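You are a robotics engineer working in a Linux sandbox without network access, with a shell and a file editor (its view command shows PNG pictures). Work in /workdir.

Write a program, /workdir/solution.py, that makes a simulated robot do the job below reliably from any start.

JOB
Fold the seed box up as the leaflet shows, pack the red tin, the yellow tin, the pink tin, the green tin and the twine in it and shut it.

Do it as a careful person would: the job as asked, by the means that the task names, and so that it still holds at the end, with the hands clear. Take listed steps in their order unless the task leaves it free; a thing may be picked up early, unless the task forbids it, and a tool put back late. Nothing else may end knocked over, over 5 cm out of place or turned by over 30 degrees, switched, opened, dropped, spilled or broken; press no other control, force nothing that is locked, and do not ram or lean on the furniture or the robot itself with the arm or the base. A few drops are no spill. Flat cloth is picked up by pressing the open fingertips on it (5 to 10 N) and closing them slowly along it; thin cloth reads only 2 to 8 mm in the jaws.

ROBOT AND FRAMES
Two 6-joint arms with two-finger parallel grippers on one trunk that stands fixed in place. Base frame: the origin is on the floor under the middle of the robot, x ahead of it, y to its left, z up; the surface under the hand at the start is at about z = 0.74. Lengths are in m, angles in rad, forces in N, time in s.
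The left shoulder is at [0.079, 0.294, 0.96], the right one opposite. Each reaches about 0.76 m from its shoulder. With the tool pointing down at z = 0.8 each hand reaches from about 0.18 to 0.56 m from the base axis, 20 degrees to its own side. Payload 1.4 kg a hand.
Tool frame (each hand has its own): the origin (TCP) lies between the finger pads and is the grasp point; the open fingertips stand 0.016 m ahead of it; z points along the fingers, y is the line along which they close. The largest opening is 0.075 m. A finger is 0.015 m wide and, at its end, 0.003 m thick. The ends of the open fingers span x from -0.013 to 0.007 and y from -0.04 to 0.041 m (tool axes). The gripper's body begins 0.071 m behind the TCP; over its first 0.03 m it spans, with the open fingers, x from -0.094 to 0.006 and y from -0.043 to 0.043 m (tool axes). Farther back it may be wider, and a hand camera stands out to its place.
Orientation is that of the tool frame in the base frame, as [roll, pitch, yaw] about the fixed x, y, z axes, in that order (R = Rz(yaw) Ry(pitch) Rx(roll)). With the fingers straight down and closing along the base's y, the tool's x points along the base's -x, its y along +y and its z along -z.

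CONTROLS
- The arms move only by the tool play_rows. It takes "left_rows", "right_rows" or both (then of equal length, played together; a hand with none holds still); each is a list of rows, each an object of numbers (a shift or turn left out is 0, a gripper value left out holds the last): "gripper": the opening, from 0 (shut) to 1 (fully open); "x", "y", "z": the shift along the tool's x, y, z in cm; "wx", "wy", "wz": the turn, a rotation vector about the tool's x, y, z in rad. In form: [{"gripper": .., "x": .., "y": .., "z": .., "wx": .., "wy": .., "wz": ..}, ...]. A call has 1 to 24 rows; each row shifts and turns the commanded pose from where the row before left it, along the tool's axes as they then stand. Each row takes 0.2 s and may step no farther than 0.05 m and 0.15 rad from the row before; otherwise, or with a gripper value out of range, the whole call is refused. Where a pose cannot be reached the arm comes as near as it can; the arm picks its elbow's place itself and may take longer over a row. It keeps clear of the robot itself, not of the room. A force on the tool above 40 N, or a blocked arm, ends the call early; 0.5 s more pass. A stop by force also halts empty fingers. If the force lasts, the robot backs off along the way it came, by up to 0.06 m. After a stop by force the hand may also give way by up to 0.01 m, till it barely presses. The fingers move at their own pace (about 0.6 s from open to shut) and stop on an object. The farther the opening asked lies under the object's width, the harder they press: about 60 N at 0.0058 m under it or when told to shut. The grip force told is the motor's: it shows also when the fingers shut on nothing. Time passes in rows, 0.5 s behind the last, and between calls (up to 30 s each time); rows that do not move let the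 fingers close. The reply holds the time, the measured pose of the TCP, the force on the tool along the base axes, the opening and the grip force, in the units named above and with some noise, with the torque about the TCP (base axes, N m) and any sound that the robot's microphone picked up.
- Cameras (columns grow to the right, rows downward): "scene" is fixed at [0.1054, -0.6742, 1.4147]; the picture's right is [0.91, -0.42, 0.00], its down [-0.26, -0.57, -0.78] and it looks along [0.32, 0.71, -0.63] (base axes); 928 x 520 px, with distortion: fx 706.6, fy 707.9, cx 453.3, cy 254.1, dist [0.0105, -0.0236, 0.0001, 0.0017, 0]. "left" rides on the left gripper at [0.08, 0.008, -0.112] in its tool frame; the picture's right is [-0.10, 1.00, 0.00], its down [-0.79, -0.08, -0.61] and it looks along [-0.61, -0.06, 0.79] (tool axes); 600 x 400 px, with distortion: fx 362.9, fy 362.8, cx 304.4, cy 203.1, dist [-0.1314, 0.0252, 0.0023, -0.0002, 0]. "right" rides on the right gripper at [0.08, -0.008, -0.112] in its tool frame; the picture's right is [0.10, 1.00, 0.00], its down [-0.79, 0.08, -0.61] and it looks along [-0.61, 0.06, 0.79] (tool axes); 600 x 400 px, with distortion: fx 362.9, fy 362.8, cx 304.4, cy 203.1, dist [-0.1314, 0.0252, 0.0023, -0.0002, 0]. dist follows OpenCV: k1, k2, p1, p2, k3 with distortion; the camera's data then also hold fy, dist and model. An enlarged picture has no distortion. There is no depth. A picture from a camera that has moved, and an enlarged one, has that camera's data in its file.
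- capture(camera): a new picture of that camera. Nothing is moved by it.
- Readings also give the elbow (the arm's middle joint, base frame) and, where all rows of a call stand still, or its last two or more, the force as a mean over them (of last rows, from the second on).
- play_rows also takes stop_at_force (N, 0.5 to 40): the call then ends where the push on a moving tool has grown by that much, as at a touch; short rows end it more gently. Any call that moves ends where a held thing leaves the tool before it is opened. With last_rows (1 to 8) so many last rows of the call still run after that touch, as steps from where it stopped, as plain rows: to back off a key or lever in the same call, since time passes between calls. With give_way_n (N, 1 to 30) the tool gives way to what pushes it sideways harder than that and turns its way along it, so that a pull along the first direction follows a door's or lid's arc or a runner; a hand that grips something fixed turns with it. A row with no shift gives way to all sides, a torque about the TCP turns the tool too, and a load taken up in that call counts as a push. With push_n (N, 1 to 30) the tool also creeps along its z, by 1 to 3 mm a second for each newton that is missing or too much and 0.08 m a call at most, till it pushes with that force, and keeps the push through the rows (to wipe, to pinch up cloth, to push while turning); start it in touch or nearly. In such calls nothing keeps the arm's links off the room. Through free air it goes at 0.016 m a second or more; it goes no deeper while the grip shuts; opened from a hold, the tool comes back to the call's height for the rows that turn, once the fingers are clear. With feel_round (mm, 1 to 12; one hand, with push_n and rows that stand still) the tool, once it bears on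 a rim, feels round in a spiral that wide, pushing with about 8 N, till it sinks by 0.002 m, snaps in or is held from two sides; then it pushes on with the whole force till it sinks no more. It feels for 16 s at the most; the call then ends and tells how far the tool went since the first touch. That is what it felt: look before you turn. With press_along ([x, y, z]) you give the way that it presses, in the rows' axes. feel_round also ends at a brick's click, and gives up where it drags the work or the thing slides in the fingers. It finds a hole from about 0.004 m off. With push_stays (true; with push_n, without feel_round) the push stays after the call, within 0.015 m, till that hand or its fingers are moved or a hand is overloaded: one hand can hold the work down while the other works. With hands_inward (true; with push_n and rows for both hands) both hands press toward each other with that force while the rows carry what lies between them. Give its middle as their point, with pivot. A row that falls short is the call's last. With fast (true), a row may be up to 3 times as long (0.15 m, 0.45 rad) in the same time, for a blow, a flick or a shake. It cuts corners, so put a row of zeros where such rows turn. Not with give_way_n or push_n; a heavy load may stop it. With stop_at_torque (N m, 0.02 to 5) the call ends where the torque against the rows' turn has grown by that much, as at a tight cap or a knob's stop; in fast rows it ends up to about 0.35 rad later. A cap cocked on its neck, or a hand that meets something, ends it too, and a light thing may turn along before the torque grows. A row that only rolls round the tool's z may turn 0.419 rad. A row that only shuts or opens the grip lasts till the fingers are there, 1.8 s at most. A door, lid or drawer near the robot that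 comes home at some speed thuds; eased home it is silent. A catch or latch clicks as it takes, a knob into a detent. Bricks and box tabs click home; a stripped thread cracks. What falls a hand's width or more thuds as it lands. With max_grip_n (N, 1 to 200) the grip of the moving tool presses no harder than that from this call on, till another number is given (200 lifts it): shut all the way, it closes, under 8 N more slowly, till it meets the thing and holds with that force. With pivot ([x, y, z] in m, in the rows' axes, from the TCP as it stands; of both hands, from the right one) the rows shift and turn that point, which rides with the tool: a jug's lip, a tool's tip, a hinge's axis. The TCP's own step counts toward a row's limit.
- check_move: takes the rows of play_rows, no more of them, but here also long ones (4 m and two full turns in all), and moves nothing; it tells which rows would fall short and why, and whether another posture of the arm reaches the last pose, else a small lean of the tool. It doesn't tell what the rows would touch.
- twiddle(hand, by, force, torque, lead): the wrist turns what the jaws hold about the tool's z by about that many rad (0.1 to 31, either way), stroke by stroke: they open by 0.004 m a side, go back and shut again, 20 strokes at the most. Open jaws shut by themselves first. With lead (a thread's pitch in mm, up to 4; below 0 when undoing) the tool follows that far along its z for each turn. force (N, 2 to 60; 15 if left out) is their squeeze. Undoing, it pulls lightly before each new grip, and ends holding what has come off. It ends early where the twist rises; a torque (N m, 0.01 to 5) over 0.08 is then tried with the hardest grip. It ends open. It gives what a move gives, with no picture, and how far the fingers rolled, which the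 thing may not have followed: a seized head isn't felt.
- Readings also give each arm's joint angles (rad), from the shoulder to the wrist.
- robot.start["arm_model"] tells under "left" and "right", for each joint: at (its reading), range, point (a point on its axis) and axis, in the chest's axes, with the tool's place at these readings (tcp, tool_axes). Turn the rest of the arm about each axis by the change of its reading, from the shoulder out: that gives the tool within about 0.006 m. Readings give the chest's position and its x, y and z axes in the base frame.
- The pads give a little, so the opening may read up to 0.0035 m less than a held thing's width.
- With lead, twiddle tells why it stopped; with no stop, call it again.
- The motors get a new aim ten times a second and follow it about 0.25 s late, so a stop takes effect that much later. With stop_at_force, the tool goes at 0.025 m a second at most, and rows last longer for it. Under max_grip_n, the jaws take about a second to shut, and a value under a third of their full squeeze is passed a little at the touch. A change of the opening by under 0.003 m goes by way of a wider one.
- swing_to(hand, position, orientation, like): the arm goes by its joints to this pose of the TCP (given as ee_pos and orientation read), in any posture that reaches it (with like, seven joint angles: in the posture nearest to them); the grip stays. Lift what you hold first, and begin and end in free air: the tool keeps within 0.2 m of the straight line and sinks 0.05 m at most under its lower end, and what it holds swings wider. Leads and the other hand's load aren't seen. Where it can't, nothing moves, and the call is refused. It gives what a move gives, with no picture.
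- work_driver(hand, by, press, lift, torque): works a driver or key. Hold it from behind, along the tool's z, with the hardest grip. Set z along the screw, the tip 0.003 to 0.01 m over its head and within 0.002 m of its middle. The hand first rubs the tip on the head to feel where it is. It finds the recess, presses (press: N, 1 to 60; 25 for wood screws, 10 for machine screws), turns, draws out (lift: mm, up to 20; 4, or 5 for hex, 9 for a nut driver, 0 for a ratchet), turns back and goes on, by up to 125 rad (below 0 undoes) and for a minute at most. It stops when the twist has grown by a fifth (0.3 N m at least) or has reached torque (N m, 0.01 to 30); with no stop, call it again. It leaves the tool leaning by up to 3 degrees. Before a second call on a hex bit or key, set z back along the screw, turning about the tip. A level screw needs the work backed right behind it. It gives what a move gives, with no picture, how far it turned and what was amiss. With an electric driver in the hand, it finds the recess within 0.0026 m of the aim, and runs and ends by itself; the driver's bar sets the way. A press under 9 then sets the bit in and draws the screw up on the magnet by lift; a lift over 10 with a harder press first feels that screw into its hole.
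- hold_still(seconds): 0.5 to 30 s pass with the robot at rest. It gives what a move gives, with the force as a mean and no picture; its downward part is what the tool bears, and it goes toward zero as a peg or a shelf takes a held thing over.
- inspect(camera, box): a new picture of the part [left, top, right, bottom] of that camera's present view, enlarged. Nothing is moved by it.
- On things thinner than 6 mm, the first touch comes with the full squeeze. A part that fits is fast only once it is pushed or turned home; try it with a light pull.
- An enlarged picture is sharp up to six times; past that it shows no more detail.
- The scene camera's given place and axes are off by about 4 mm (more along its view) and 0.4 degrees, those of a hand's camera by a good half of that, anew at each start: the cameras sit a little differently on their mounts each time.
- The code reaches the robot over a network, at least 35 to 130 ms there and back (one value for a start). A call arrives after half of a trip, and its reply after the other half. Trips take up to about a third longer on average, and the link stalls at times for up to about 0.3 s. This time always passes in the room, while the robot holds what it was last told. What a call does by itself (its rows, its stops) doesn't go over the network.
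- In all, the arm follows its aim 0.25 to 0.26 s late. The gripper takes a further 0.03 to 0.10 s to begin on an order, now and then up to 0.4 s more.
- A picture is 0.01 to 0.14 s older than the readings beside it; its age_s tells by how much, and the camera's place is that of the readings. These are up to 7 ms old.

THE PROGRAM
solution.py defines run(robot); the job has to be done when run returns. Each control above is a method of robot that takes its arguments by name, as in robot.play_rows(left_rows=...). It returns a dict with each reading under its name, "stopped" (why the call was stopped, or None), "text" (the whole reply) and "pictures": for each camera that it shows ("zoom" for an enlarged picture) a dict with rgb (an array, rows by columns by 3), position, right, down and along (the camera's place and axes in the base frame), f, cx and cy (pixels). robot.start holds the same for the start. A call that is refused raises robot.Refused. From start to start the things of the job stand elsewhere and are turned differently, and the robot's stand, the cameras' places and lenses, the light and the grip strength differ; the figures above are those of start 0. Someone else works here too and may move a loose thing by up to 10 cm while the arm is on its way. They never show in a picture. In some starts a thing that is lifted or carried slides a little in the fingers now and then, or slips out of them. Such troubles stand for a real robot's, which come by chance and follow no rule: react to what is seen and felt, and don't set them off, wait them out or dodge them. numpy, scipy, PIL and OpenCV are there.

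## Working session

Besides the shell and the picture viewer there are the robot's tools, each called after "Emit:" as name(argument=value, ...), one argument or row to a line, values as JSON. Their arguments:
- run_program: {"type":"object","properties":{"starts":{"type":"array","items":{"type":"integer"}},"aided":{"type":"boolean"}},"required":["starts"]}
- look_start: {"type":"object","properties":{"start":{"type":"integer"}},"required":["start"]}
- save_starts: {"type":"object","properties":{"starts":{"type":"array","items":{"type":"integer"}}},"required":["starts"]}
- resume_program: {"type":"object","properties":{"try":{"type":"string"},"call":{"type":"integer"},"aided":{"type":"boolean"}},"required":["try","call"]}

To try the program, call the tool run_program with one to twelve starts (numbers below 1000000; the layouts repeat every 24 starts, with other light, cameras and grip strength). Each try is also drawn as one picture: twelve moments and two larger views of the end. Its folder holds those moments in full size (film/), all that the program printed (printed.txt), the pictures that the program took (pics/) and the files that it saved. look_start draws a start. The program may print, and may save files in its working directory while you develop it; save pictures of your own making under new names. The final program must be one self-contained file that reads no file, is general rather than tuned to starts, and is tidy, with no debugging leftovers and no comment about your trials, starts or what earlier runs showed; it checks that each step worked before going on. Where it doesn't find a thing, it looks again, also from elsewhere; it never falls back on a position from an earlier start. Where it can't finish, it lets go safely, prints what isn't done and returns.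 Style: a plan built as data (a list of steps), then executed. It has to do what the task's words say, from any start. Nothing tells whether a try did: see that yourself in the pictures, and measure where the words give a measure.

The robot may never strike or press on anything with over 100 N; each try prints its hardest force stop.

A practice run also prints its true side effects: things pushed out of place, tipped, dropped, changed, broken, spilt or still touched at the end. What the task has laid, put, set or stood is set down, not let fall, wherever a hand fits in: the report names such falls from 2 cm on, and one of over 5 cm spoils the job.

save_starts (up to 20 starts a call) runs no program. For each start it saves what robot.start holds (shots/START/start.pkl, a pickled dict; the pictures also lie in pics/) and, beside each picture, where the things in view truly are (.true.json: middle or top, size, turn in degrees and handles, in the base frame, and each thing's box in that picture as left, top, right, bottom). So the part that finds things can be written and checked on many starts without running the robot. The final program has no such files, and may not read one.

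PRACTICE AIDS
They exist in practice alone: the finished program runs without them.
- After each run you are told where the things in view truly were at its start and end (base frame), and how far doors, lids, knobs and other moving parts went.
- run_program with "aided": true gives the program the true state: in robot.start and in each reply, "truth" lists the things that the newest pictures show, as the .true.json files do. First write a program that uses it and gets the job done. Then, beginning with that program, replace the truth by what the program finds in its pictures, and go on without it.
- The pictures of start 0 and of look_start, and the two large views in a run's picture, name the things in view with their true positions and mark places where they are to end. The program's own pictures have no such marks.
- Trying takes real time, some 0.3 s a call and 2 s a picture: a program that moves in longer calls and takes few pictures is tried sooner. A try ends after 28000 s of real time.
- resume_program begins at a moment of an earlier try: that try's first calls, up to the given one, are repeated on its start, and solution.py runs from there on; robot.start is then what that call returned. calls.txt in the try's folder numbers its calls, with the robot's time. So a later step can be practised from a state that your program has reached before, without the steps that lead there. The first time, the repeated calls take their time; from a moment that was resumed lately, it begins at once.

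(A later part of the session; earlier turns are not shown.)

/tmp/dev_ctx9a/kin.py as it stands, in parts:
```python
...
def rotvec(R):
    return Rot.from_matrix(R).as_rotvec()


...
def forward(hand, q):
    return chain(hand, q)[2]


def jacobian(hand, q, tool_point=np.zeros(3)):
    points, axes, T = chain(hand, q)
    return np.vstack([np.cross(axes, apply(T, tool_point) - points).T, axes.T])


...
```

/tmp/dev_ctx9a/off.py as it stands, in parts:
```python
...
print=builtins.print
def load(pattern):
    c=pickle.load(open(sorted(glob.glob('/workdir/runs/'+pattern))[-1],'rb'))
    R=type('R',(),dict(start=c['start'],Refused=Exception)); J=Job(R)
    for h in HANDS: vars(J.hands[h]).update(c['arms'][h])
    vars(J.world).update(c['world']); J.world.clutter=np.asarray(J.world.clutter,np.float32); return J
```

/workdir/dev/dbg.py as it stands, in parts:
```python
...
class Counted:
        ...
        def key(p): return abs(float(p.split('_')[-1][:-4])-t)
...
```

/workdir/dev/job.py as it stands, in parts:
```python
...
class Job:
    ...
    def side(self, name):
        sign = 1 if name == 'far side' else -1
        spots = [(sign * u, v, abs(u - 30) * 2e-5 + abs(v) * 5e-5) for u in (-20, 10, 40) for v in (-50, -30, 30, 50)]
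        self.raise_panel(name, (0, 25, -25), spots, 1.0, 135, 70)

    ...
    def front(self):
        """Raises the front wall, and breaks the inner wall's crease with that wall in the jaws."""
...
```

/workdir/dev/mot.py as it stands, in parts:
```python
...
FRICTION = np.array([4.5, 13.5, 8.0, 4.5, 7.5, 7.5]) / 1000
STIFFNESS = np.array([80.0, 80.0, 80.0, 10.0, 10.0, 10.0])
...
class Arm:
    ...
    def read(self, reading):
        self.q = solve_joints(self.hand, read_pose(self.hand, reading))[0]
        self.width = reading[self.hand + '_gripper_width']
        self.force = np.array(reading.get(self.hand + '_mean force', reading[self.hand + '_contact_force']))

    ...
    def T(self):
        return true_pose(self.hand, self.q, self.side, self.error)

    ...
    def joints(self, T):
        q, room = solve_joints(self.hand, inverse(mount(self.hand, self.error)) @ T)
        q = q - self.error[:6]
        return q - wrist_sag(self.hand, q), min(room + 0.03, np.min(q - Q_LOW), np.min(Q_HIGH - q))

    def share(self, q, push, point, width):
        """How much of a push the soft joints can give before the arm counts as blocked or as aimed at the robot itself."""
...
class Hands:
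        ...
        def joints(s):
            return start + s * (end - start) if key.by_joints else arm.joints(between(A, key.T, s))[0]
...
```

```bash
cd /workdir; F="== 9 inner" N=36 A=1 dev/lg 058 0 1 6; F="== 9 inner" N=22 A=1 dev/lg 058 2
```

```text
## 0
== 9 inner wall rolled over the ears
arrange 0.0122 ['left', -40, 1, 0] [0, -50]
  view 0  share 0.91 score 171 lead 171 doubt 2.5 {}
look v62 err -0 3 0 | 
[659] R 0 -53 2 e 0 -3 0 w0.0/46 n 0 1 -10 | 
[660] L -39 136 80 e 1 3 -1 w65.0/0 n 0 -1 -0 | 
[663] L -41 42 73 e -1 -2 -4 w65.0/0 n 0 0 -0 | top=6 inner=59 NFE=91 front=90
[665] L -40 40 60 e 0 2 -6 w65.1/0 n 0 0 -4 | top=10 inner=76
[666] L -41 42 51 e -1 -2 0 w56.5/2 n 0 1 -6 | top=11 NFE=94 inner=89 front=89
[667] L -41 40 45 e -1 -9 5 w47.8/1 n 1 2 -8 | box 382 125 10 NFE=95 inner=97 front=91 NS=82 FFE=93
[668] L -41 41 37 e -1 -8 2 w45.1/2 n 0 2 -9 | NFE=90 inner=108 FFE=90
[669] L -41 40 33 e -1 -11 5 w40.9/3 n 1 2 -10 | inner=110 top=12 front=90
[672] L -41 60 24 e -1 -9 12 w21.1/41 n 1 -4 -22 | inner=117 top=35 NS=86
[675] L -41 71 24 e -1 -2 7 w8.2/52 n 0 0 -9 | top=56 inner=123 NS=88
[676] L -40 70 21 e 0 -2 4 w11.6/9 n 0 0 -7 | top=51
TROUBLE [<1768 in roll>, <1787 in seat>, <1431 in move>] stopped in row 3 (left hand): the held thing left the tool; the commanded pose is now the measured one | box 381 126 10
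  view 0  share 0.85 score 119 lead 20 doubt 2.6 {'front': 59, 'inner': 69}
  view 1  share 0.89 score 321 lead 159 doubt 1.7 {'front': 59, 'inner': 71}
look v64 err -2 1 0 top:1/26 front:59/51 | box 380 133 10 NS=80 NFE=88 inner=71 top=26 front=51 FFE=88
place [375. 130.] 9.0 room 9 gain 1.8
arrange 0.011 ['left', -55, 1, 0] [0, -50]
  view 0  share 0.88 score 150 lead 150 doubt 2.4 {}
look v65 err -2 3 0 top:1/26 front:57/51 | 
[718] R 1 -53 2 e 1 -3 0 w0.0/46 n 0 1 -11 | 
[720] L -54 87 76 e 1 -3 0 w64.8/0 n 0 1 1 | 
[722] L -56 43 72 e -1 -1 -4 w64.8/0 n 0 0 -0 | 
[723] L -56 53 56 e -1 15 -10 w64.9/1 n -1 -3 -4 | inner=74 top=27 front=35
[724] L -57 72 33 e -2 25 -12 w51.2/2 n -1 -5 -4 | box 380 132 10 NFE=78 inner=86 top=34 front=14
[728] L -61 94 7 e -6 25 -5 w2.0/60 n -1 -9 -10 | box 381 105 11 NFE=65 inner=79 top=19 front=-0 FBE=89 NBE=88 yellow [598  17 755] pink [598 -49 755] green [ 598 -115  755] twine [ 598 -181  756]
[730] L -61 98 13 e -6 25 -4 w2.0/60 n 0 -5 1 | inner=72 top=21 front=4
[731] L -62 93 12 e -7 18 -5 w4.7/3 n 0 -3 -0 | box 382 102 12 inner=66 front=11
[735] L 68 81 52 e 0 8 0 w4.9/5 n 0 -2 -26 | box 393 96 10 inner=98 top=2 front=-0 red [599  83 755] pink [601 -49 755] green [ 602 -115  755] twine [ 603 -181  756]
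[737] L 68 84 52 e 0 11 0 w2.7/36 n 0 -3 -27 | inner=95 top=0
[740] L 68 84 52 e 0 10 0 w3.1/14 n 0 -3 -27 | 
[742] L 68 84 52 e 0 10 0 w3.2/8 n 0 -3 -27 | 
[744] L 68 84 52 e 0 10 0 w3.3/8 n 0 -3 -27 | 
## 1
== 9 inner wall rolled over the ears
arrange 0.0067 ['left', -55, 1, 0] [0, -50]
  view 0  share 0.92 score 203 lead 203 doubt 2.5 {}
look v62 err -1 0 1 inner:29/34 | 
[643] R 1 -54 -4 e 1 -4 -5 w0.0/44 n -1 0 -9 | 
[644] L -58 138 83 e -3 2 2 w65.2/0 n 1 -1 -1 | 
[648] L -53 45 72 e 2 0 -4 w65.1/0 n 0 -1 -1 | NFE=96 top=7 inner=60 front=92
[649] L -53 41 59 e 2 3 -7 w65.2/0 n 0 0 -3 | top=11 inner=78
[650] L -54 42 54 e 1 -2 5 w55.0/0 n 0 0 -10 | NFE=98 inner=83
[651] L -54 43 52 e 1 -4 8 w50.3/2 n 0 -1 -16 | inner=87
[652] L -54 44 49 e 1 -4 8 w49.1/2 n 0 0 -22 | NFE=96 top=10 inner=93 NS=81
[653] L -55 41 35 e 0 -8 -2 w46.7/4 n 0 3 -15 | NFE=90 inner=107 top=13 front=90 NS=82 FS=82
[656] L -54 62 24 e 1 -7 11 w22.3/36 n 0 -3 -24 | inner=116 top=37 NS=86 FS=86
[658] L -54 74 23 e 1 1 6 w8.3/57 n 0 0 -9 | inner=123 front=91 top=56 NS=88 FS=88
[660] L -54 73 20 e 1 1 3 w10.5/10 n 0 0 -7 | inner=122 top=55
TROUBLE [<1768 in roll>, <1787 in seat>, <1431 in move>] stopped in row 2 (left hand): the held thing left the tool; the commanded pose is now the measured one | box 369 241 1 inner=119 top=51
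  view 0  share 0.58 score -26 lead 1 doubt 5.0 {'front': 59, 'inner': -4}
  view 1  share 0.86 score 172 lead 5 doubt 2.3 {'front': 72, 'inner': 38}
  view 2  share 0.93 score 402 lead 163 doubt 1.9 {'front': 53, 'inner': 95}
look v65 err -1 0 1 inner:95/70 top:1/28 | box 371 249 -1 inner=70 NFE=88 top=28 front=52 NS=79 NBE=88 FS=80
place [375. 230.] 0.0 room 9 gain 11.0
  view 0  share 0.86 score 106 lead 99 doubt 2.3 {}
look v66 err 2 1 -0 inner:96/70 top:1/28 | 
[700] L 96 -5 32 e -1 -5 3 w40.0/0 n 0 1 -1 | 
[705] L 96 1 29 e -1 1 -0 w2.2/30 n 0 0 -0 | box 370 251 -2 FS=90
[706] L 90 -1 29 e 0 4 -0 w2.2/30 n 0 -1 -0 | box 365 246 1
[709] L 97 -3 84 e 1 -3 -1 w40.3/0 n 0 1 1 | box 364 241 1 FS=80
  view 0  share 0.92 score 129 lead 19 doubt 2.3 {'FS': 81}
  view 1  share 0.89 score 260 lead 114 doubt 1.6 {'FS': 80}
look v68 err -0 2 0 inner:95/70 top:1/27 | 
arrange 0.0063 ['left', -55, 1, 0] [0, -50]
  view 0  share 0.95 score 203 lead 203 doubt 2.3 {}
look v69 err -0 1 0 inner:95/70 top:0/27 | 
[732] R 0 -56 -4 e 0 -6 -5 w0.0/44 n 0 0 -9 | 
[734] L -55 77 64 e 0 -5 2 w65.0/0 n 0 1 -1 | top=29 inner=78
[736] L -56 44 73 e -1 0 -3 w65.1/0 n 0 -1 -2 | inner=71 front=53
## 6
== 9 inner wall rolled over the ears
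arrange 0.0096 ['left', -40, 1, 0] [-30, -50]
  view 0  share 0.95 score 225 lead 225 doubt 2.5 {}
look v66 err 1 -1 0 | 
[665] R -27 -51 1 e 3 -1 -1 w0.3/42 n 0 0 -10 | 
[666] L -41 131 80 e -1 -1 -1 w65.0/0 n 0 1 1 | 
[669] L -41 43 73 e -1 -2 -3 w65.0/0 n 0 -1 -2 | top=6 inner=61 NFE=91 front=91 FFE=91
[670] L -41 40 60 e -1 2 -6 w65.1/1 n 0 0 -4 | top=9 inner=77
[671] L -41 44 51 e -1 -1 1 w56.4/1 n 0 0 -7 | top=11 NFE=90 inner=90 front=89 FFE=93
[672] L -41 43 43 e -1 -6 4 w47.9/2 n 0 1 -9 | NFE=91 inner=102 front=91 FFE=91
[673] L -41 43 40 e -1 -7 7 w43.4/2 n 0 1 -14 | top=12 inner=105 NS=82
[675] L -40 42 32 e 0 -9 3 w42.1/2 n 0 2 -15 | inner=109 top=14
[678] L -41 63 24 e -1 -6 11 w19.4/37 n 0 -4 -22 | NFE=90 inner=117 top=40 NS=86 FFE=90
[680] L -41 74 23 e -1 0 6 w8.0/53 n 0 0 -8 | inner=122 top=57 NS=88
[681] L -40 73 22 e 0 0 5 w11.1/8 n 0 0 -7 | top=52
TROUBLE [<1768 in roll>, <1787 in seat>, <1431 in move>] stopped in row 5 (left hand): the held thing left the tool; the commanded pose is now the measured one | box 372 127 -4 inner=121 top=56
  view 0  share 0.86 score 116 lead 18 doubt 2.9 {'front': 61, 'inner': 70}
  view 1  share 0.95 score 386 lead 106 doubt 1.8 {'front': 53, 'inner': 95}
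look v68 err 0 0 -0 inner:95/71 top:2/28 | box 374 135 -4 inner=71 top=28 front=51 NS=80 NBE=88
place [375. 130.] -3.0 room 5 gain 7.1
  view 0  share 0.92 score 130 lead 128 doubt 2.3 {}
look v69 err 0 0 -0 inner:95/71 top:2/28 | FBE=89
[723] L 94 -3 31 e -3 -3 1 w40.3/0 n 0 0 -1 | 
[727] L 97 -1 31 e 0 -1 1 w2.4/23 n 0 0 -0 | box 373 137 -5 FS=90
[728] L 103 -9 31 e -1 1 2 w2.4/30 n 0 0 -1 | box 379 129 -4
[731] L 98 -1 81 e 1 -1 -4 w40.4/0 n 0 1 2 | FS=80
  view 0  share 0.93 score 137 lead 32 doubt 2.3 {'FS': 80}
  view 1  share 0.94 score 317 lead 111 doubt 1.5 {'FS': 79}
look v71 err 0 -1 0 inner:95/71 top:2/28 | 
arrange 0.0062 ['left', -55, 1, 0] [0, -50]
  view 0  share 0.94 score 194 lead 194 doubt 2.3 {}
look v72 err 1 -1 0 inner:95/71 top:2/28 | NFE=88
[753] R -1 -51 0 e -1 -1 -1 w0.3/42 n 0 0 -10 | box 379 128 -4
[754] L -57 79 63 e -2 -2 2 w65.2/0 n 0 0 -1 | inner=76
[756] L -54 46 70 e 1 2 -7 w65.3/1 n 0 -1 -0 | inner=71
[758] L -54 56 54 e 1 18 -12 w65.2/1 n 0 -4 -4 | front=36
## 2
== 9 inner wall rolled over the ears
arrange 0.0082 ['left', -55, 1, 0] [0, -50]
  view 0  share 0.93 score 199 lead 199 doubt 2.5 {}
look v74 err 1 -0 -1 | box 370 38 2
[804] R -1 -52 4 e -1 -2 3 w0.3/45 n 1 1 -12 | 
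[805] L -57 133 78 e -2 -2 -2 w64.8/0 n 0 2 2 | 
[808] L -56 46 71 e -1 2 -6 w64.6/0 n 0 -1 -1 | NFE=92 top=7 inner=61 front=91
[810] L -55 44 59 e 0 6 -7 w64.6/1 n 0 -1 -4 | top=10 inner=77
[811] L -54 45 50 e 1 0 1 w55.0/1 n 0 0 -8 | NFE=93 inner=89
[812] L -55 46 44 e 0 -3 6 w46.6/2 n 0 -1 -12 | NFE=91 inner=100 FS=81
[813] L -55 47 40 e 0 -4 9 w42.7/1 n 0 -1 -18 | top=13 inner=104 NS=82
TROUBLE [<1755 in roll>, <1431 in move>, <439 in move>] stopped in row 2 (left hand): the held thing left the tool; the commanded pose is now the measured one | box 368 34 2 NFE=90 inner=110 top=15 fr
  view 0  share 0.87 score 140 lead 5 doubt 2.4 {'front': 61, 'inner': 35}
  view 1  share 0.93 score 329 lead 50 doubt 1.6 {'front': 52, 'inner': 64}
look v76 err 1 2 1 inner:64/60 top:-1/3 | box 371 21 1 inner=60 top=3 front=51 FS=80 NS=80
place [365.  30.] 0.0 room 8 gain 7.3
  view 0  share 0.90 score 146 lead 146 doubt 2.3 {}
look v77 err 1 1 0 inner:64/60 top:-1/3 | 
[856] L 94 0 28 e -3 0 -2 w40.2/0 n 0 0 0 | 
[860] L 95 1 28 e -1 1 -1 w2.5/43 n 0 0 0 | box 371 23 1 FS=90
[861] L 89 21 28 e -1 -1 -1 w2.5/30 n 0 0 0 | box 364 41 2
[862] L 95 0 82 e -1 0 -3 w40.4/0 n 0 0 1 | FS=80
```

```bash
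cd /workdir; F="== 9 inner" N=34 A=1 dev/lg 058 3 5 8 10
```

```text
## 3
== 9 inner wall rolled over the ears
arrange 0.014 ['left', -55, 1, 0] [0, -50]
  view 0  share 0.90 score 191 lead 191 doubt 2.5 {}
look v62 err -0 1 -0 | 
[622] R 3 -51 2 e 3 -1 1 w0.0/40 n 0 1 -11 | 
[623] L -56 135 81 e -1 1 1 w65.4/0 n 0 -1 -1 | 
[625] L -57 44 74 e -2 0 -3 w65.4/0 n 0 -1 -2 | NFE=91 top=6 inner=59 front=91
[627] L -55 43 62 e 0 5 -4 w65.5/0 n 0 -2 -6 | top=9 inner=75
[628] L -55 43 56 e 0 1 3 w58.7/2 n 0 -1 -9 | inner=84
[629] L -55 45 52 e 0 -3 7 w51.6/3 n 0 -1 -14 | NFE=90 inner=89
[630] L -57 43 48 e -2 -5 7 w48.5/3 n 1 0 -19 | inner=94 NS=80 FS=80
[631] L -58 44 44 e -3 -6 8 w45.8/4 n 1 0 -23 | top=10 inner=98
[632] L -57 45 39 e -2 -6 6 w43.7/2 n 1 0 -22 | top=13 inner=103 NS=82 FS=82
[633] L -58 43 34 e -3 -8 6 w40.4/3 n 1 1 -21 | inner=107 top=16
[636] L -56 63 26 e -1 -6 13 w19.1/51 n 1 -4 -22 | inner=117 top=38 front=90 NS=86 FS=86
[638] L -55 73 26 e 0 0 9 w8.0/52 n 0 -1 -9 | top=55 inner=124 front=91 NS=87 FS=87
[640] L -55 72 22 e 0 -1 5 w12.6/8 n 0 0 -7 | box 368 31 2 inner=122 top=49
[644] L 65 74 55 e -3 1 3 w11.5/4 n 1 0 -28 | box 369 32 1 inner=106 top=69
[646] L 65 73 54 e -3 0 2 w8.8/33 n 1 0 -28 | box 369 31 1 inner=110
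[648] L 65 73 54 e -3 0 2 w8.8/34 n 1 0 -28 | 
[650] L 65 74 54 e -3 0 2 w8.8/33 n 1 0 -28 | 
[652] L 65 74 54 e -3 0 2 w8.8/33 n 1 0 -28 | 
[656] L 65 74 53 e -4 1 1 w14.0/0 n 1 0 -28 | top=86 inner=93 NS=89 FS=89 heard: click, click
[658] L 65 75 53 e -4 2 2 w18.0/0 n 1 0 -27 | top=88
[660] L 96 74 107 e 1 1 2 w45.0/0 n 0 0 -1 | inner=91 front=89
  view 0  share 0.95 score 165 lead 12 doubt 2.2 {'front': 89, 'inner': 100}
  view 1  share 0.94 score 317 lead 73 doubt 1.6 {'front': 88, 'inner': 92}
look v64 err -0 0 -0 | 
-- call 336 t 670 cpu 9
== 10 near wing up
arrange 0.0077 ['right', -230, -1, -15] [-10, -165]
  view 0  share 0.80 score 36 lead 108 doubt 3.0 {}
look v65 err 2 1 -1 | 
[693] L -11 -162 -3 e -1 3 -5 w0.2/38 n 0 0 -18 | box 369 32 1
## 5
== 9 inner wall rolled over the ears
arrange 0.0095 ['left', -55, 1, 0] [0, -50]
  view 0  share 0.94 score 220 lead 220 doubt 2.5 {}
look v59 err 2 2 -1 | 
[582] R 1 -53 1 e 1 -3 -1 w0.0/36 n 0 1 -11 | 
[584] L -56 133 80 e -1 3 -1 w64.7/0 n 0 -1 -0 | 
[587] L -54 43 75 e 1 -1 -1 w64.7/0 n 0 -1 -3 | top=5 inner=57 front=90
[588] L -55 39 62 e 0 1 -4 w64.8/1 n 0 0 -5 | NFE=91 top=9 inner=74
[589] L -55 42 53 e 0 -1 1 w58.3/1 n 0 0 -7 | NFE=90 top=11 inner=88 front=88
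[590] L -54 41 49 e 1 -7 7 w49.6/1 n 0 1 -11 | NFE=94 top=10 inner=93 front=90 FS=81
[591] L -55 43 37 e 0 -6 -1 w47.0/2 n 0 3 -9 | NFE=90 top=11 inner=109 NS=82 FS=82
[595] L -55 61 27 e 0 -8 15 w20.1/42 n 0 -4 -24 | box 377 102 -1 top=35 inner=117 NS=86 FS=86
[597] L -55 71 27 e 0 -2 10 w8.7/44 n 0 0 -10 | top=53 inner=124 NS=87 FS=87
[598] L -54 70 23 e 1 -2 6 w12.8/8 n 0 0 -9 | inner=122 top=47
[602] L 67 73 56 e -2 -1 4 w12.3/5 n 1 0 -28 | box 378 103 -2 inner=113 top=60
[604] L 66 72 54 e -2 -2 2 w8.6/34 n 1 1 -28 | box 378 102 -2 inner=116 top=64
[606] L 66 72 54 e -2 -2 2 w8.6/34 n 1 1 -28 | 
[608] L 66 72 54 e -2 -2 2 w8.6/34 n 1 0 -28 | 
[610] L 66 72 54 e -2 -2 2 w8.6/34 n 1 1 -28 | 
[614] L 67 73 55 e -2 -1 3 w13.5/0 n 1 0 -29 | top=69 inner=109
[616] L 66 72 55 e -2 -2 3 w8.8/33 n 1 0 -28 | box 378 102 -1 inner=110
[619] L 66 72 55 e -2 -2 3 w8.8/33 n 1 0 -28 | 
[621] L 66 72 55 e -2 -1 3 w8.8/33 n 1 0 -28 | 
[623] L 66 72 55 e -2 -1 3 w8.8/34 n 1 0 -28 | 
[627] L 66 73 53 e -2 -1 1 w14.0/0 n 1 0 -28 | NFE=91 top=87 inner=92 NS=89 FS=89 heard: click, click
[628] L 66 74 53 e -2 1 1 w18.2/0 n 1 0 -27 | 
[630] L 97 75 107 e 2 1 1 w44.8/0 n 0 0 -0 | NFE=90
  view 0  share 0.96 score 185 lead 18 doubt 2.2 {'front': 89, 'inner': 88}
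  view 1  share 0.95 score 273 lead 11 doubt 1.7 {'front': 90, 'inner': 91}
look v61 err -0 1 -1 | 
-- call 312 t 642 cpu 10
== 10 near wing up
arrange 0.0015 ['right', -230, -1, -30] [-40, -185]
  view 0  share 0.88 score 55 lead 104 doubt 2.9 {}
## 8
== 9 inner wall rolled over the ears
arrange 0.0097 ['left', -55, 1, 0] [0, -50]
  view 0  share 0.91 score 198 lead 198 doubt 2.5 {}
look v66 err 0 0 -1 | 
[678] R 0 -52 0 e 0 -2 -1 w0.2/35 n 0 1 -10 | 
[679] L -55 134 78 e 0 0 -2 w64.4/0 n 0 1 2 | 
[682] L -56 45 71 e 0 0 -6 w64.4/0 n 0 0 -0 | NFE=91 top=7 inner=61 front=91
[683] L -55 42 58 e 0 4 -8 w64.5/0 n 0 0 -3 | top=10 inner=78
[684] L -55 44 49 e 0 -1 1 w54.4/2 n 0 0 -7 | NFE=96 top=11 inner=90
[685] L -56 44 44 e -1 -5 7 w45.4/2 n 0 0 -12 | NFE=93 inner=99 NS=82
[686] L -56 45 39 e -1 -5 7 w43.8/2 n 0 0 -16 | box 381 91 -1 NFE=91 top=12 inner=103
[687] L -56 43 33 e -1 -8 5 w40.3/2 n 0 1 -19 | inner=107 top=15 FS=82
[690] L -54 63 24 e 1 -6 12 w20.1/50 n 0 -4 -22 | box 381 91 0 NFE=90 inner=116 top=37 front=90 NS=86 FS=86
[692] L -54 74 24 e 1 1 7 w8.1/51 n 0 -1 -8 | top=56 inner=123 front=91 NS=88 FS=88
[694] L -53 73 22 e 2 0 5 w12.7/7 n 0 0 -7 | box 381 92 -1 inner=122 top=49
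[697] L 66 74 54 e -2 1 2 w11.8/4 n 1 0 -27 | box 382 92 -1 top=70 inner=105
[699] L 66 73 53 e -2 -1 1 w9.2/34 n 1 0 -28 | top=71 inner=110
[702] L 66 73 53 e -2 -1 1 w9.2/34 n 1 0 -28 | 
[704] L 66 73 53 e -2 0 1 w9.2/34 n 1 0 -28 | 
[706] L 66 73 53 e -2 0 1 w9.2/34 n 1 0 -28 | 
[710] L 67 75 52 e -2 1 0 w14.0/1 n 0 0 -27 | NFE=91 top=88 inner=92 NS=89 FS=89 heard: click, click
[711] L 67 76 52 e -1 2 0 w18.1/0 n 0 -1 -26 | 
[713] L 99 77 105 e 3 3 -0 w45.0/0 n -1 -1 0 | front=89 NFE=90
  view 0  share 0.94 score 172 lead 2 doubt 2.2 {'front': 89, 'inner': 88}
  view 1  share 0.91 score 238 lead 8 doubt 1.6 {'front': 89, 'inner': 101}
look v68 err -1 -1 -1 inner:101/91 | 
-- call 378 t 724 cpu 9
== 10 near wing up
arrange -0.0019 ['right', -230, 1, 30] [-40, -145]
  view 0  share 0.85 score 103 lead 103 doubt 3.0 {}
look v69 err -0 -1 -1 | 
[743] L -39 -140 -3 e 1 5 -4 w0.3/39 n 0 -1 -19 | 
[748] R -142 -228 0 e 1 2 2 w75.0/0 n 0 1 -3 | 
[750] R -133 -233 -0 e 2 -3 1 w75.0/0 n 7 3 -10 | 
## 10
== 9 inner wall rolled over the ears
arrange 0.0095 ['left', -40, 1, 0] [-30, -50]
  view 0  share 0.94 score 218 lead 218 doubt 2.5 {}
look v60 err -1 -1 0 | box 388 139 -3
[597] R -30 -52 2 e 0 -2 1 w0.0/37 n 0 0 -10 | 
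[598] L -42 135 81 e -2 1 1 w65.0/0 n 0 0 -1 | 
[600] L -42 45 74 e -2 0 -3 w64.9/0 n 0 -2 -2 | top=7 inner=60 NFE=91 front=91 FFE=91
[602] L -43 42 59 e -3 4 -6 w65.1/0 n 0 0 -4 | top=10 inner=77
[603] L -42 43 52 e -2 -1 2 w55.4/2 n 0 0 -8 | NFE=92 inner=87 FFE=95
[604] L -43 43 48 e -3 -5 8 w48.9/2 n 1 0 -13 | inner=93
[605] L -43 46 39 e -3 -4 3 w46.2/2 n 0 1 -15 | NFE=91 top=12 inner=106 NS=82 FFE=91
[606] L -43 42 31 e -3 -9 3 w40.8/9 n 0 2 -16 | NFE=90 inner=110 top=15 front=90 FFE=90
[609] L -43 63 22 e -3 -6 10 w19.1/45 n 1 -4 -21 | box 388 138 -3 inner=117 top=40 NS=86
[611] L -43 74 23 e -3 1 6 w8.1/49 n 1 0 -7 | inner=123 top=57 front=91 NS=88
[612] L -42 73 22 e -2 0 5 w12.2/5 n 0 0 -8 | box 388 139 -3 inner=122 top=51
[616] L 78 74 55 e -5 1 3 w12.1/6 n 2 0 -28 | top=65 inner=108
[618] L 77 74 53 e -6 0 1 w8.9/35 n 2 0 -28 | top=70 inner=110
[620] L 77 74 53 e -6 0 1 w8.9/35 n 2 0 -28 | 
[623] L 77 74 53 e -6 0 1 w8.9/34 n 2 0 -28 | 
[625] L 77 74 53 e -6 0 1 w8.9/35 n 2 0 -28 | 
[628] L 78 75 52 e -5 1 0 w14.2/0 n 1 0 -28 | NFE=91 top=89 inner=91 NS=89 FFE=91 heard: click, click
[630] L 78 76 53 e -6 3 1 w17.7/0 n 1 -1 -27 | 
[632] L 112 76 108 e 1 3 3 w45.1/0 n 0 -1 -1 | front=89 NFE=90 FFE=90
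  view 0  share 0.93 score 127 lead 6 doubt 2.2 {'front': 90, 'inner': 88}
  view 1  share 0.92 score 297 lead 57 doubt 1.6 {'front': 91, 'inner': 97}
look v62 err -1 2 -0 inner:97/90 | 
-- call 325 t 643 cpu 10
== 10 near wing up
arrange -0.0015 ['right', -230, 1, 30] [-10, -145]
  view 0  share 0.87 score 105 lead 105 doubt 3.0 {}
look v63 err -0 0 -0 | FS=89
[662] L -12 -141 -3 e -2 4 -4 w0.0/35 n 0 0 -19 | 
[666] R -143 -228 2 e 1 2 3 w74.8/0 n 0 2 -5 | 
[668] R -139 -232 1 e -4 -2 2 w74.8/0 n 8 2 -10 | 
```

```bash
cd /workdir; F="== 1 far" N=22 A=1 dev/lg 058 9; F="== 8 front" N=20 A=1 dev/lg 058 4; tail -5 runs/058_start9/calls.txt | cut -c1-400; cat dev/off.py; cat dev/kin.py | head -70; ls runs/058_start9
```

```text
## 9
== 1 far side up
arrange 0.0012 ['left', 25, -1, 0] [10, -30]
  view 0  share 0.88 score 81 lead 148 doubt 2.4 {}
look v26 err -0 1 0 | 
TROUBLE [<1668 in side>, <1578 in raise_panel>, <1574 in get_at>] stopped in row 8 (right hand): the arm was blocked (hand on something outside); the commanded pose is now the measured one | 
  view 0  share 0.93 score 105 lead 5 doubt 4.3 {'FS': 7}
  view 1  share 0.94 score 256 lead 89 doubt 1.9 {'FS': 0}
look v28 err -0 -0 0 | 
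arrange -0.0014 ['left', 25, -1, 0] [10, -30]
  view 0  share 0.85 score 71 lead 157 doubt 2.4 {}
look v29 err -2 -0 -0 | 
TROUBLE [<1668 in side>, <1578 in raise_panel>, <1574 in get_at>] stopped in row 8 (right hand): the arm was blocked (hand on something outside); the commanded pose is now the measured one | 
  view 0  share 0.93 score 105 lead 33 doubt 4.1 {'FS': 0}
  view 1  share 0.95 score 288 lead 58 doubt 1.9 {'FS': -1}
look v31 err 0 -0 0 | 
arrange -0.0059 ['left', 25, -1, 0] [10, -30]
  view 0  share 0.88 score 82 lead 183 doubt 2.4 {}
look v32 err -0 1 -0 | 
TROUBLE [<1668 in side>, <1578 in raise_panel>, <1574 in get_at>] stopped in row 8 (right hand): the arm was blocked (hand on something outside); the commanded pose is now the measured one | 
GIVEN UP
## 4
== 8 front wall up
arrange 0.0054 ['left', 0, 1, 0] [0, -50]
  view 0  share 0.92 score 105 lead 235 doubt 2.3 {}
look v56 err 2 3 -1 | 
TROUBLE [<1706 in front>, <1574 in get_at>, <1511 in pin>] stopped in row 8 (right hand): the arm was blocked (hand on something outside); the commanded pose is now the measured one | 
  view 0  share 0.91 score 67 lead 3 doubt 8.2 {'front': 3, 'inner': -5}
  view 1  share 0.91 score 235 lead 62 doubt 2.1 {'front': 0, 'inner': -1}
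look v58 err -1 2 -1 | 
place [375. 230.] 0.0 room 11 gain 1.1
arrange 0.0035 ['left', 15, 1, 0] [0, -50]
  view 0  share 0.93 score 105 lead 248 doubt 2.4 {}
look v59 err 1 2 -1 | 
TROUBLE [<1706 in front>, <1574 in get_at>, <1511 in pin>] stopped in row 8 (right hand): the arm was blocked (hand on something outside); the commanded pose is now the measured one | 
  view 0  share 0.88 score 59 lead 6 doubt 8.5 {'front': 2, 'inner': -5}
  view 1  share 0.94 score 247 lead 57 doubt 2.1 {'front': -1, 'inner': 1}
look v61 err -1 2 -1 | 
place [375. 230.] 0.0 room 11 gain 2.8
arrange 0.001 ['left', -15, 1, 0] [0, -50]
  view 0  share 0.91 score 114 lead 267 doubt 2.3 {}
look v62 err 0 2 -1 | 
101 205.8 s play_rows
102 206.6 s play_rows
103 207.4 s play_rows
104 210.1 s play_rows
105 210.2 s inspect
import os,sys,pickle,glob,builtins
os.makedirs('/tmp/f',exist_ok=True); os.chdir('/tmp/f')
exec(compile(open('/workdir/solution.py').read(),'solution.py','exec'),globals())
print=builtins.print
def load(pattern):
    c=pickle.load(open(sorted(glob.glob('/workdir/runs/'+pattern))[-1],'rb'))
    R=type('R',(),dict(start=c['start'],Refused=Exception)); J=Job(R)
    for h in HANDS: vars(J.hands[h]).update(c['arms'][h])
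    vars(J.world).update(c['world']); J.world.clutter=np.asarray(J.world.clutter,np.float32); return J
import copy
import re
from collections import namedtuple
from contextlib import suppress
from itertools import product

import cv2
import numpy as np
from scipy import ndimage as ndi
from scipy.optimize import least_squares
from scipy.spatial.distance import cdist
from scipy.spatial.transform import Rotation as Rot

HANDS = ('left', 'right')
TABLE = 0.74
UP = np.array([0.0, 0.0, 1.0])
TIP = np.array([0.0, 0.0, 0.016])


def other_hand(hand):
    return HANDS[hand == 'left']


def unit(v):
    v = np.asarray(v, float)
    return v / np.linalg.norm(v)


def rot(axis, angle):
    x, y, z = axis
    k = np.array([[0, -z, y], [z, 0, -x], [-y, x, 0.0]])
    return np.eye(3) + np.sin(angle) * k + (1 - np.cos(angle)) * k @ k


def rx(a):
    c, s = np.cos(a), np.sin(a)
    return np.array([[1, 0, 0], [0, c, -s], [0, s, c]])


def ry(a):
    c, s = np.cos(a), np.sin(a)
    return np.array([[c, 0, s], [0, 1, 0], [-s, 0, c]])


def rz(a):
    c, s = np.cos(a), np.sin(a)
    return np.array([[c, -s, 0], [s, c, 0], [0, 0, 1]])


def rotvec(R):
    return Rot.from_matrix(R).as_rotvec()


def from_rotvec(w):
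    a = np.linalg.norm(w)
    return np.eye(3) if a < 1e-12 else rot(np.asarray(w) / a, a)


def pose(R, p):
    T = np.eye(4)
    T[:3, :3], T[:3, 3] = R, p
    return T


def inverse(T):
    return pose(T[:3, :3].T, -T[:3, :3].T @ T[:3, 3])


def apply(T, p):
    return np.asarray(p) @ T[:3, :3].T + T[:3, 3]
calls.txt
ck_1_106.1.pkl
film
film.png
log.txt
pics
printed.txt
solution.py
v000.pkl
v001.pkl
v002.pkl
v003.pkl
v004.pkl
v005.pkl
v006.pkl
v007.pkl
v008.pkl
v009.pkl
v010.pkl
v011.pkl
v012.pkl
v013.pkl
v014.pkl
v015.pkl
v016.pkl
v017.pkl
v018.pkl
v019.pkl
v020.pkl
v021.pkl
v022.pkl
v023.pkl
v024.pkl
v025.pkl
v026.pkl
v027.pkl
v028.pkl
v029.pkl
v030.pkl
v031.pkl
v032.pkl
```

```bash
cd /workdir; grep -h "blocked" runs/*/log.txt runs/*/printed.txt 2>/dev/null | cut -c1-220 | sort | uniq -c | sort -rn | head -30; F="== 1 far" N=50 A=1 dev/lg 058 7
```

```text
      3 TROUBLE [<1668 in side>, <1578 in raise_panel>, <1574 in get_at>] stopped in row 8 (right hand): the arm was blocked (hand on something outside); the commanded pose is now the measured one | 
      2 TROUBLE [<1706 in front>, <1574 in get_at>, <1511 in pin>] stopped in row 8 (right hand): the arm was blocked (hand on something outside); the commanded pose is now the measured one | 
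      2 TROUBLE [<1634 in side>, <1545 in raise_panel>, <1541 in get_at>] stopped in row 8 (right hand): the arm was blocked (hand on something outside); the commanded pose is now the measured one | box 358 262 1
      2 TROUBLE [<1634 in side>, <1545 in raise_panel>, <1541 in get_at>] stopped in row 8 (right hand): the arm was blocked (hand on something outside); the commanded pose is now the measured one | 
      2  stopped in row 6 (left hand): the arm was blocked (hand on something outside); the commanded pose is now the measured one
      1 TROUBLE [<1750 in roll>, <1414 in move>, <433 in move>] stopped in row 13 (left hand): the arm was blocked; the commanded pose is now the measured one | box 376 104 -2 tilt 20 top=36 back=3 inner=34 FS=77
      1 TROUBLE [<1706 in front>, <1574 in get_at>, <1511 in pin>] stopped in row 8 (right hand): the arm was blocked (hand on something outside); the commanded pose is now the measured one | box 366 248 2
      1 TROUBLE [<1668 in side>, <1585 in raise_panel>, <1528 in lift_edge>] stopped in row 4 (right hand): the arm was blocked (hand on something outside); the commanded pose is now the measured one | box 294 17 -24 FS=7
      1 TROUBLE [<1634 in side>, <1545 in raise_panel>, <1541 in get_at>] stopped in row 8 (right hand): the arm was blocked (hand on something outside); the commanded pose is now the measured one | box 357 262 1
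      1 TROUBLE [<1634 in side>, <1545 in raise_panel>, <1541 in get_at>] stopped in row 8 (right hand): the arm was blocked (hand on something outside); the commanded pose is now the measured one | box 329 240 -26
      1 !! stopped in row 8 (left hand): the arm was blocked (hand on something outside); the commanded pose is now the measured one []
      1 !! stopped in row 3 (right hand): the arm was blocked (hand on something outside); the commanded pose is now the measured one ['left hand out of reach, approached as far as the arm can: row 2 (row 2: the arm would meet t
      1 !! stopped in row 2 (left hand): the arm was blocked (hand on something outside); the commanded pose is now the measured one []
      1  stopped in row 7 (left hand): the arm was blocked (hand on something outside); the commanded pose is now the measured one
## 7
== 1 far side up
arrange 0.0051 ['right', -25, -1, 30] [10, 50]
  view 0  share 0.84 score 84 lead 84 doubt 2.4 {}
look v26 err -1 -1 0 | 
[118] L 9 54 -2 e -1 4 -4 w0.0/40 n 0 -1 -18 | 
[123] R 159 -23 1 e 2 2 3 w74.9/0 n 0 0 -1 | 
[124] R 151 -23 -1 e 3 2 1 w74.9/0 n -7 0 -4 | 
[126] R 111 -27 -3 e 1 -2 -3 w74.4/0 n -6 0 -14 | 
[127] R 110 -26 -2 e -2 -1 -2 w69.0/5 n -5 0 -15 | 
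[128] R 73 -27 -1 e -5 -2 -3 w62.1/10 n -5 -1 -16 | FS=4
TROUBLE [<1668 in side>, <1585 in raise_panel>, <1528 in lift_edge>] stopped in row 4 (right hand): the arm was blocked (hand on something outside); the commanded pose is now the measured one | box 29
  view 0  share 0.96 score 157 lead 86 doubt 2.2 {'FS': 6}
  view 1  share 0.97 score 324 lead 162 doubt 1.6 {'FS': 6}
look v28 err 0 2 -0 | box 294 20 -24
arrange 0.0023 ['right', -25, -1, 30] [10, 50]
  view 0  share 0.84 score 86 lead 86 doubt 2.4 {}
look v29 err -2 1 -0 | 
[172] L 8 54 -2 e -2 4 -4 w0.0/41 n 0 -1 -18 | 
[177] R 160 -22 2 e 4 3 3 w74.7/0 n 0 0 -1 | 
[179] R 151 -22 -1 e 3 3 1 w74.7/0 n -7 -1 -4 | 
[180] R 111 -27 -3 e 0 -2 -3 w74.4/0 n -6 0 -14 | 
[182] R 109 -26 -3 e -3 -1 -3 w68.7/5 n -5 0 -14 | 
[183] R 73 -27 -2 e -5 -2 -3 w63.6/9 n -5 -1 -16 | FS=11
[185] R 80 -30 -2 e -3 -5 -3 w46.3/11 n -5 1 -14 | box 290 21 -26 FS=31
[186] R 92 -28 3 e 9 -3 1 w48.6/0 n -1 1 -8 | FS=11
[188] R 165 -22 48 e 5 3 3 w74.4/0 n -1 0 -0 | 
  view 0  share 0.82 score 70 lead 94 doubt 3.3 {'FS': 11}
  view 1  share 0.89 score 219 lead 163 doubt 1.9 {'FS': 10}
look v31 err -1 -2 0 | 
[200] R 159 -21 3 e 3 4 4 w74.4/0 n 0 0 -1 | 
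[202] R 148 -23 -1 e 1 2 1 w74.9/3 n -7 0 -4 | 
[204] R 135 -22 21 e -5 3 3 w75.0/2 n -5 0 0 | FS=36
[205] R 125 -21 33 e -5 4 3 w74.9/2 n -4 0 0 | FS=54
[206] R 110 -22 41 e 0 3 0 w75.2/1 n -4 -1 1 | FS=74
[207] R 93 -23 43 e -1 2 1 w75.2/1 n -3 0 -1 | FS=94
[208] R 85 -23 41 e 6 2 2 w75.2/1 n -4 0 -2 | FS=105
[209] R 73 -23 36 e 1 2 1 w75.1/1 n -3 0 -3 | FS=122
[210] R 67 -23 31 e 2 2 3 w75.1/1 n -2 1 -5 | FS=135 FFE=-1 FBE=-1
[220] R 128 -21 87 e 4 4 3 w74.5/0 n -1 0 -0 | FS=80
  view 0  share 0.82 score 87 lead 19 doubt 2.6 {'FS': 79}
  view 1  share 0.91 score 307 lead 148 doubt 1.6 {'FS': 80}
look v33 err -2 -2 0 | 
-- call 130 t 231 cpu 25
== 2 slide the box to where its walls can be folded
place [375.  30.] -6.0 room 11 gain 38.4
  view 0  share 0.94 score 171 lead 451 doubt 2.3 {}
look v34 err -0 -1 -0 | box 290 20 -26
[244] L 92 4 21 e -4 4 -8 w39.8/0 n 0 0 3 | 
[247] L 94 -1 24 e -3 -1 -5 w2.2/60 n 0 0 2 | box 289 22 -26 FS=89
[250] L 165 85 32 e -1 -2 3 w2.3/32 n 0 0 -1 | box 379 32 -5 tilt 2 FS=88
```

```bash
cd /workdir; cat > /tmp/b1.py <<'E'
import sys; sys.path.insert(0,'/workdir/dev')
exec(open('/workdir/dev/off.py').read())
class Stop(Exception): pass
def hook(J,label):
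    orig=J.arrange
    def arr(*a,**k):
        st,hold=orig(*a,**k)
        arm=J.hands[hold.hand]; key=hold.key(J.world.box,0,20); q=arm.joints(key.T)[0]
        sh=arm.share(q,key.push,key.point,0); Jc=jacobian(hold.hand,q,key.point); lead=sh*Jc[:3].T@key.push/STIFFNESS
        A,B=forward(hold.hand,q),forward(hold.hand,q+lead+FRICTION*np.sign(lead))
        print(label,hold.hand,'share %.2f'%sh,'lead',np.round(lead*1000),'tcp %.0f'%(1000*np.linalg.norm(A[:3,3]-B[:3,3])),'rot %.2f'%np.linalg.norm(rotvec(A[:3,:3].T@B[:3,:3])),'q',np.round(q*100))
        raise Stop
    J.arrange=arr
for s in (9,4,1,0,8,10,6):
    for ck,f in ((1,lambda J:J.side('far side')),(8,lambda J:J.front())):
        try:
            J=load(f'058_start{s}/ck_{ck}_*'); hook(J,f'{s}/{ck}'); f(J)
        except Stop: pass
        except IndexError: pass
E
python3 /tmp/b1.py | grep -v arrange; sed -n 70,127p dev/kin.py
```

```text
9/1 right share 0.50 lead [  0.  70.  44. 191.  -6.  36.] tcp 120 rot 0.35 q [ 112.   95.   17.  -32.   30. -188.]
4/1 right share 0.71 lead [  0.  99.  56. 129. 111.  31.] tcp 120 rot 0.32 q [122. 112. -42.  38. -33. -95.]
4/8 right share 0.54 lead [  0.  75.  46. 191. -49. -31.] tcp 121 rot 0.34 q [ 90.  97.  13. -35.  16. 151.]
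1/1 right share 0.77 lead [  0. 100.  57. 131. 125.  32.] tcp 120 rot 0.33 q [ 123.  102.  -20.   29.  -33. -105.]
1/8 right share 0.64 lead [  0.  88.  52. 158. -66. -27.] tcp 120 rot 0.33 q [ 88. 100. -14.  16.  13. 139.]
0/1 right share 0.98 lead [  0.  95.  60. 182. -42.   4.] tcp 116 rot 0.37 q [ 97.  56.  60. -13.  26. -45.]
0/8 right share 0.73 lead [   0.   86.   50.  197. -116.  -41.] tcp 120 rot 0.37 q [ 63.  87.  37. -39.  43. 110.]
8/1 right share 0.94 lead [   0.  102.   54.   71. -200.  -44.] tcp 106 rot 0.31 q [70. 87.  6. 31. 57. 51.]
8/8 right share 0.72 lead [  0.  81.  51. 200. -84. -35.] tcp 118 rot 0.36 q [ 68.  69.  52. -28.  21. 132.]
10/1 right share 0.93 lead [  0. 107.  60. 120. 186.  44.] tcp 119 rot 0.35 q [117.  89.   5.  20. -52. -70.]
10/8 right share 0.66 lead [  0.  81.  51. 191. -62. -31.] tcp 119 rot 0.35 q [ 78.  78.  34. -20.  12. 137.]
6/1 left share 1.00 lead [  0.  75.  43. 138. 195.  46.] tcp 92 rot 0.33 q [ -4.  51.  89. -26. -48. -82.]
6/8 right share 0.70 lead [  0.  83.  51. 192. -68. -32.] tcp 119 rot 0.36 q [ 77.  74.  41. -20.  12. 135.]
    return np.asarray(p) @ T[:3, :3].T + T[:3, 3]


SHOULDER = {'left': np.array([0.06, 0.3, 0.96]), 'right': np.array([0.06, -0.3, 0.96])}
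UPPER, FORE, WRIST = 0.264, np.array([0.245, 0.0, 0.06]), 0.074
HAND = np.array([0.1663, 0.0, -0.044])
Q_LOW = np.array([-2.58, -1.536, -1.536, -1.536, -1.536, -2.059])
Q_HIGH = np.array([2.58, 2.059, 1.483, 1.536, 1.536, 2.059])


def read_joints(hand, reading):
    q = np.array(reading[hand + '_joint angles'], float)[[0, 1, 3, 4, 5, 6]] - [0, 0, np.pi / 2, 0, np.pi / 2, 0]
    return q * ([-1, 1, 1, 1, 1, -1] if hand == 'left' else [1, 1, 1, 1, -1, 1])


def chain(hand, q):
    R0 = rz(q[0])
    p1 = SHOULDER[hand] + R0[:, 0] * 0.02
    R1 = R0 @ ry(q[1])
    p2 = p1 + R1[:, 2] * UPPER
    R2 = R1 @ ry(q[2])
    p3 = p2 + R2 @ FORE
    R3 = R2 @ ry(q[3])
    p4 = p3 + R3[:, 0] * WRIST
    R4 = R3 @ rz(q[4])
    R5 = R4 @ rx(q[5])
    points = np.array([SHOULDER[hand], p1, p2, p3, p4, p4])
    axes = np.array([UP, R0[:, 1], R0[:, 1], R0[:, 1], R3[:, 2], R4[:, 0]])
    return points, axes, pose(R5 @ ry(np.pi / 2), p4 + R5 @ HAND)


def forward(hand, q):
    return chain(hand, q)[2]


def jacobian(hand, q, tool_point=np.zeros(3)):
    points, axes, T = chain(hand, q)
    return np.vstack([np.cross(axes, apply(T, tool_point) - points).T, axes.T])


def solve_joints(hand, T):
    R5 = T[:3, :3] @ ry(-np.pi / 2)
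    w = T[:3, 3] - R5 @ HAND - SHOULDER[hand]
    q0 = np.arctan2(w[1], w[0])
    M = rz(-q0) @ R5
    pitch = np.arctan2(-M[2, 0], M[0, 0])
    q4 = np.arcsin(np.clip(M[1, 0], -1, 1))
    N = rz(-q4) @ ry(-pitch) @ M
    r = np.hypot(w[0], w[1]) - 0.02 - WRIST * np.cos(pitch)
    z = w[2] + WRIST * np.sin(pitch)
    fore = np.hypot(FORE[0], FORE[2])
    c = (r * r + z * z - UPPER ** 2 - fore ** 2) / (2 * UPPER * fore)
    bend = np.arccos(np.clip(c, -1, 1))
    q1 = np.arctan2(r, z) - np.arctan2(fore * np.sin(bend), UPPER + fore * np.cos(bend))
    q2 = bend - np.arctan2(FORE[0], FORE[2])
    q = np.array([q0, q1, q2, pitch - q1 - q2, q4, np.arctan2(N[2, 1], N[1, 1])])
    room = min(np.min(q - Q_LOW), np.min(Q_HIGH - q), 8 * (UPPER + fore - np.hypot(r, z)) - 0.05)
    return q, room
```

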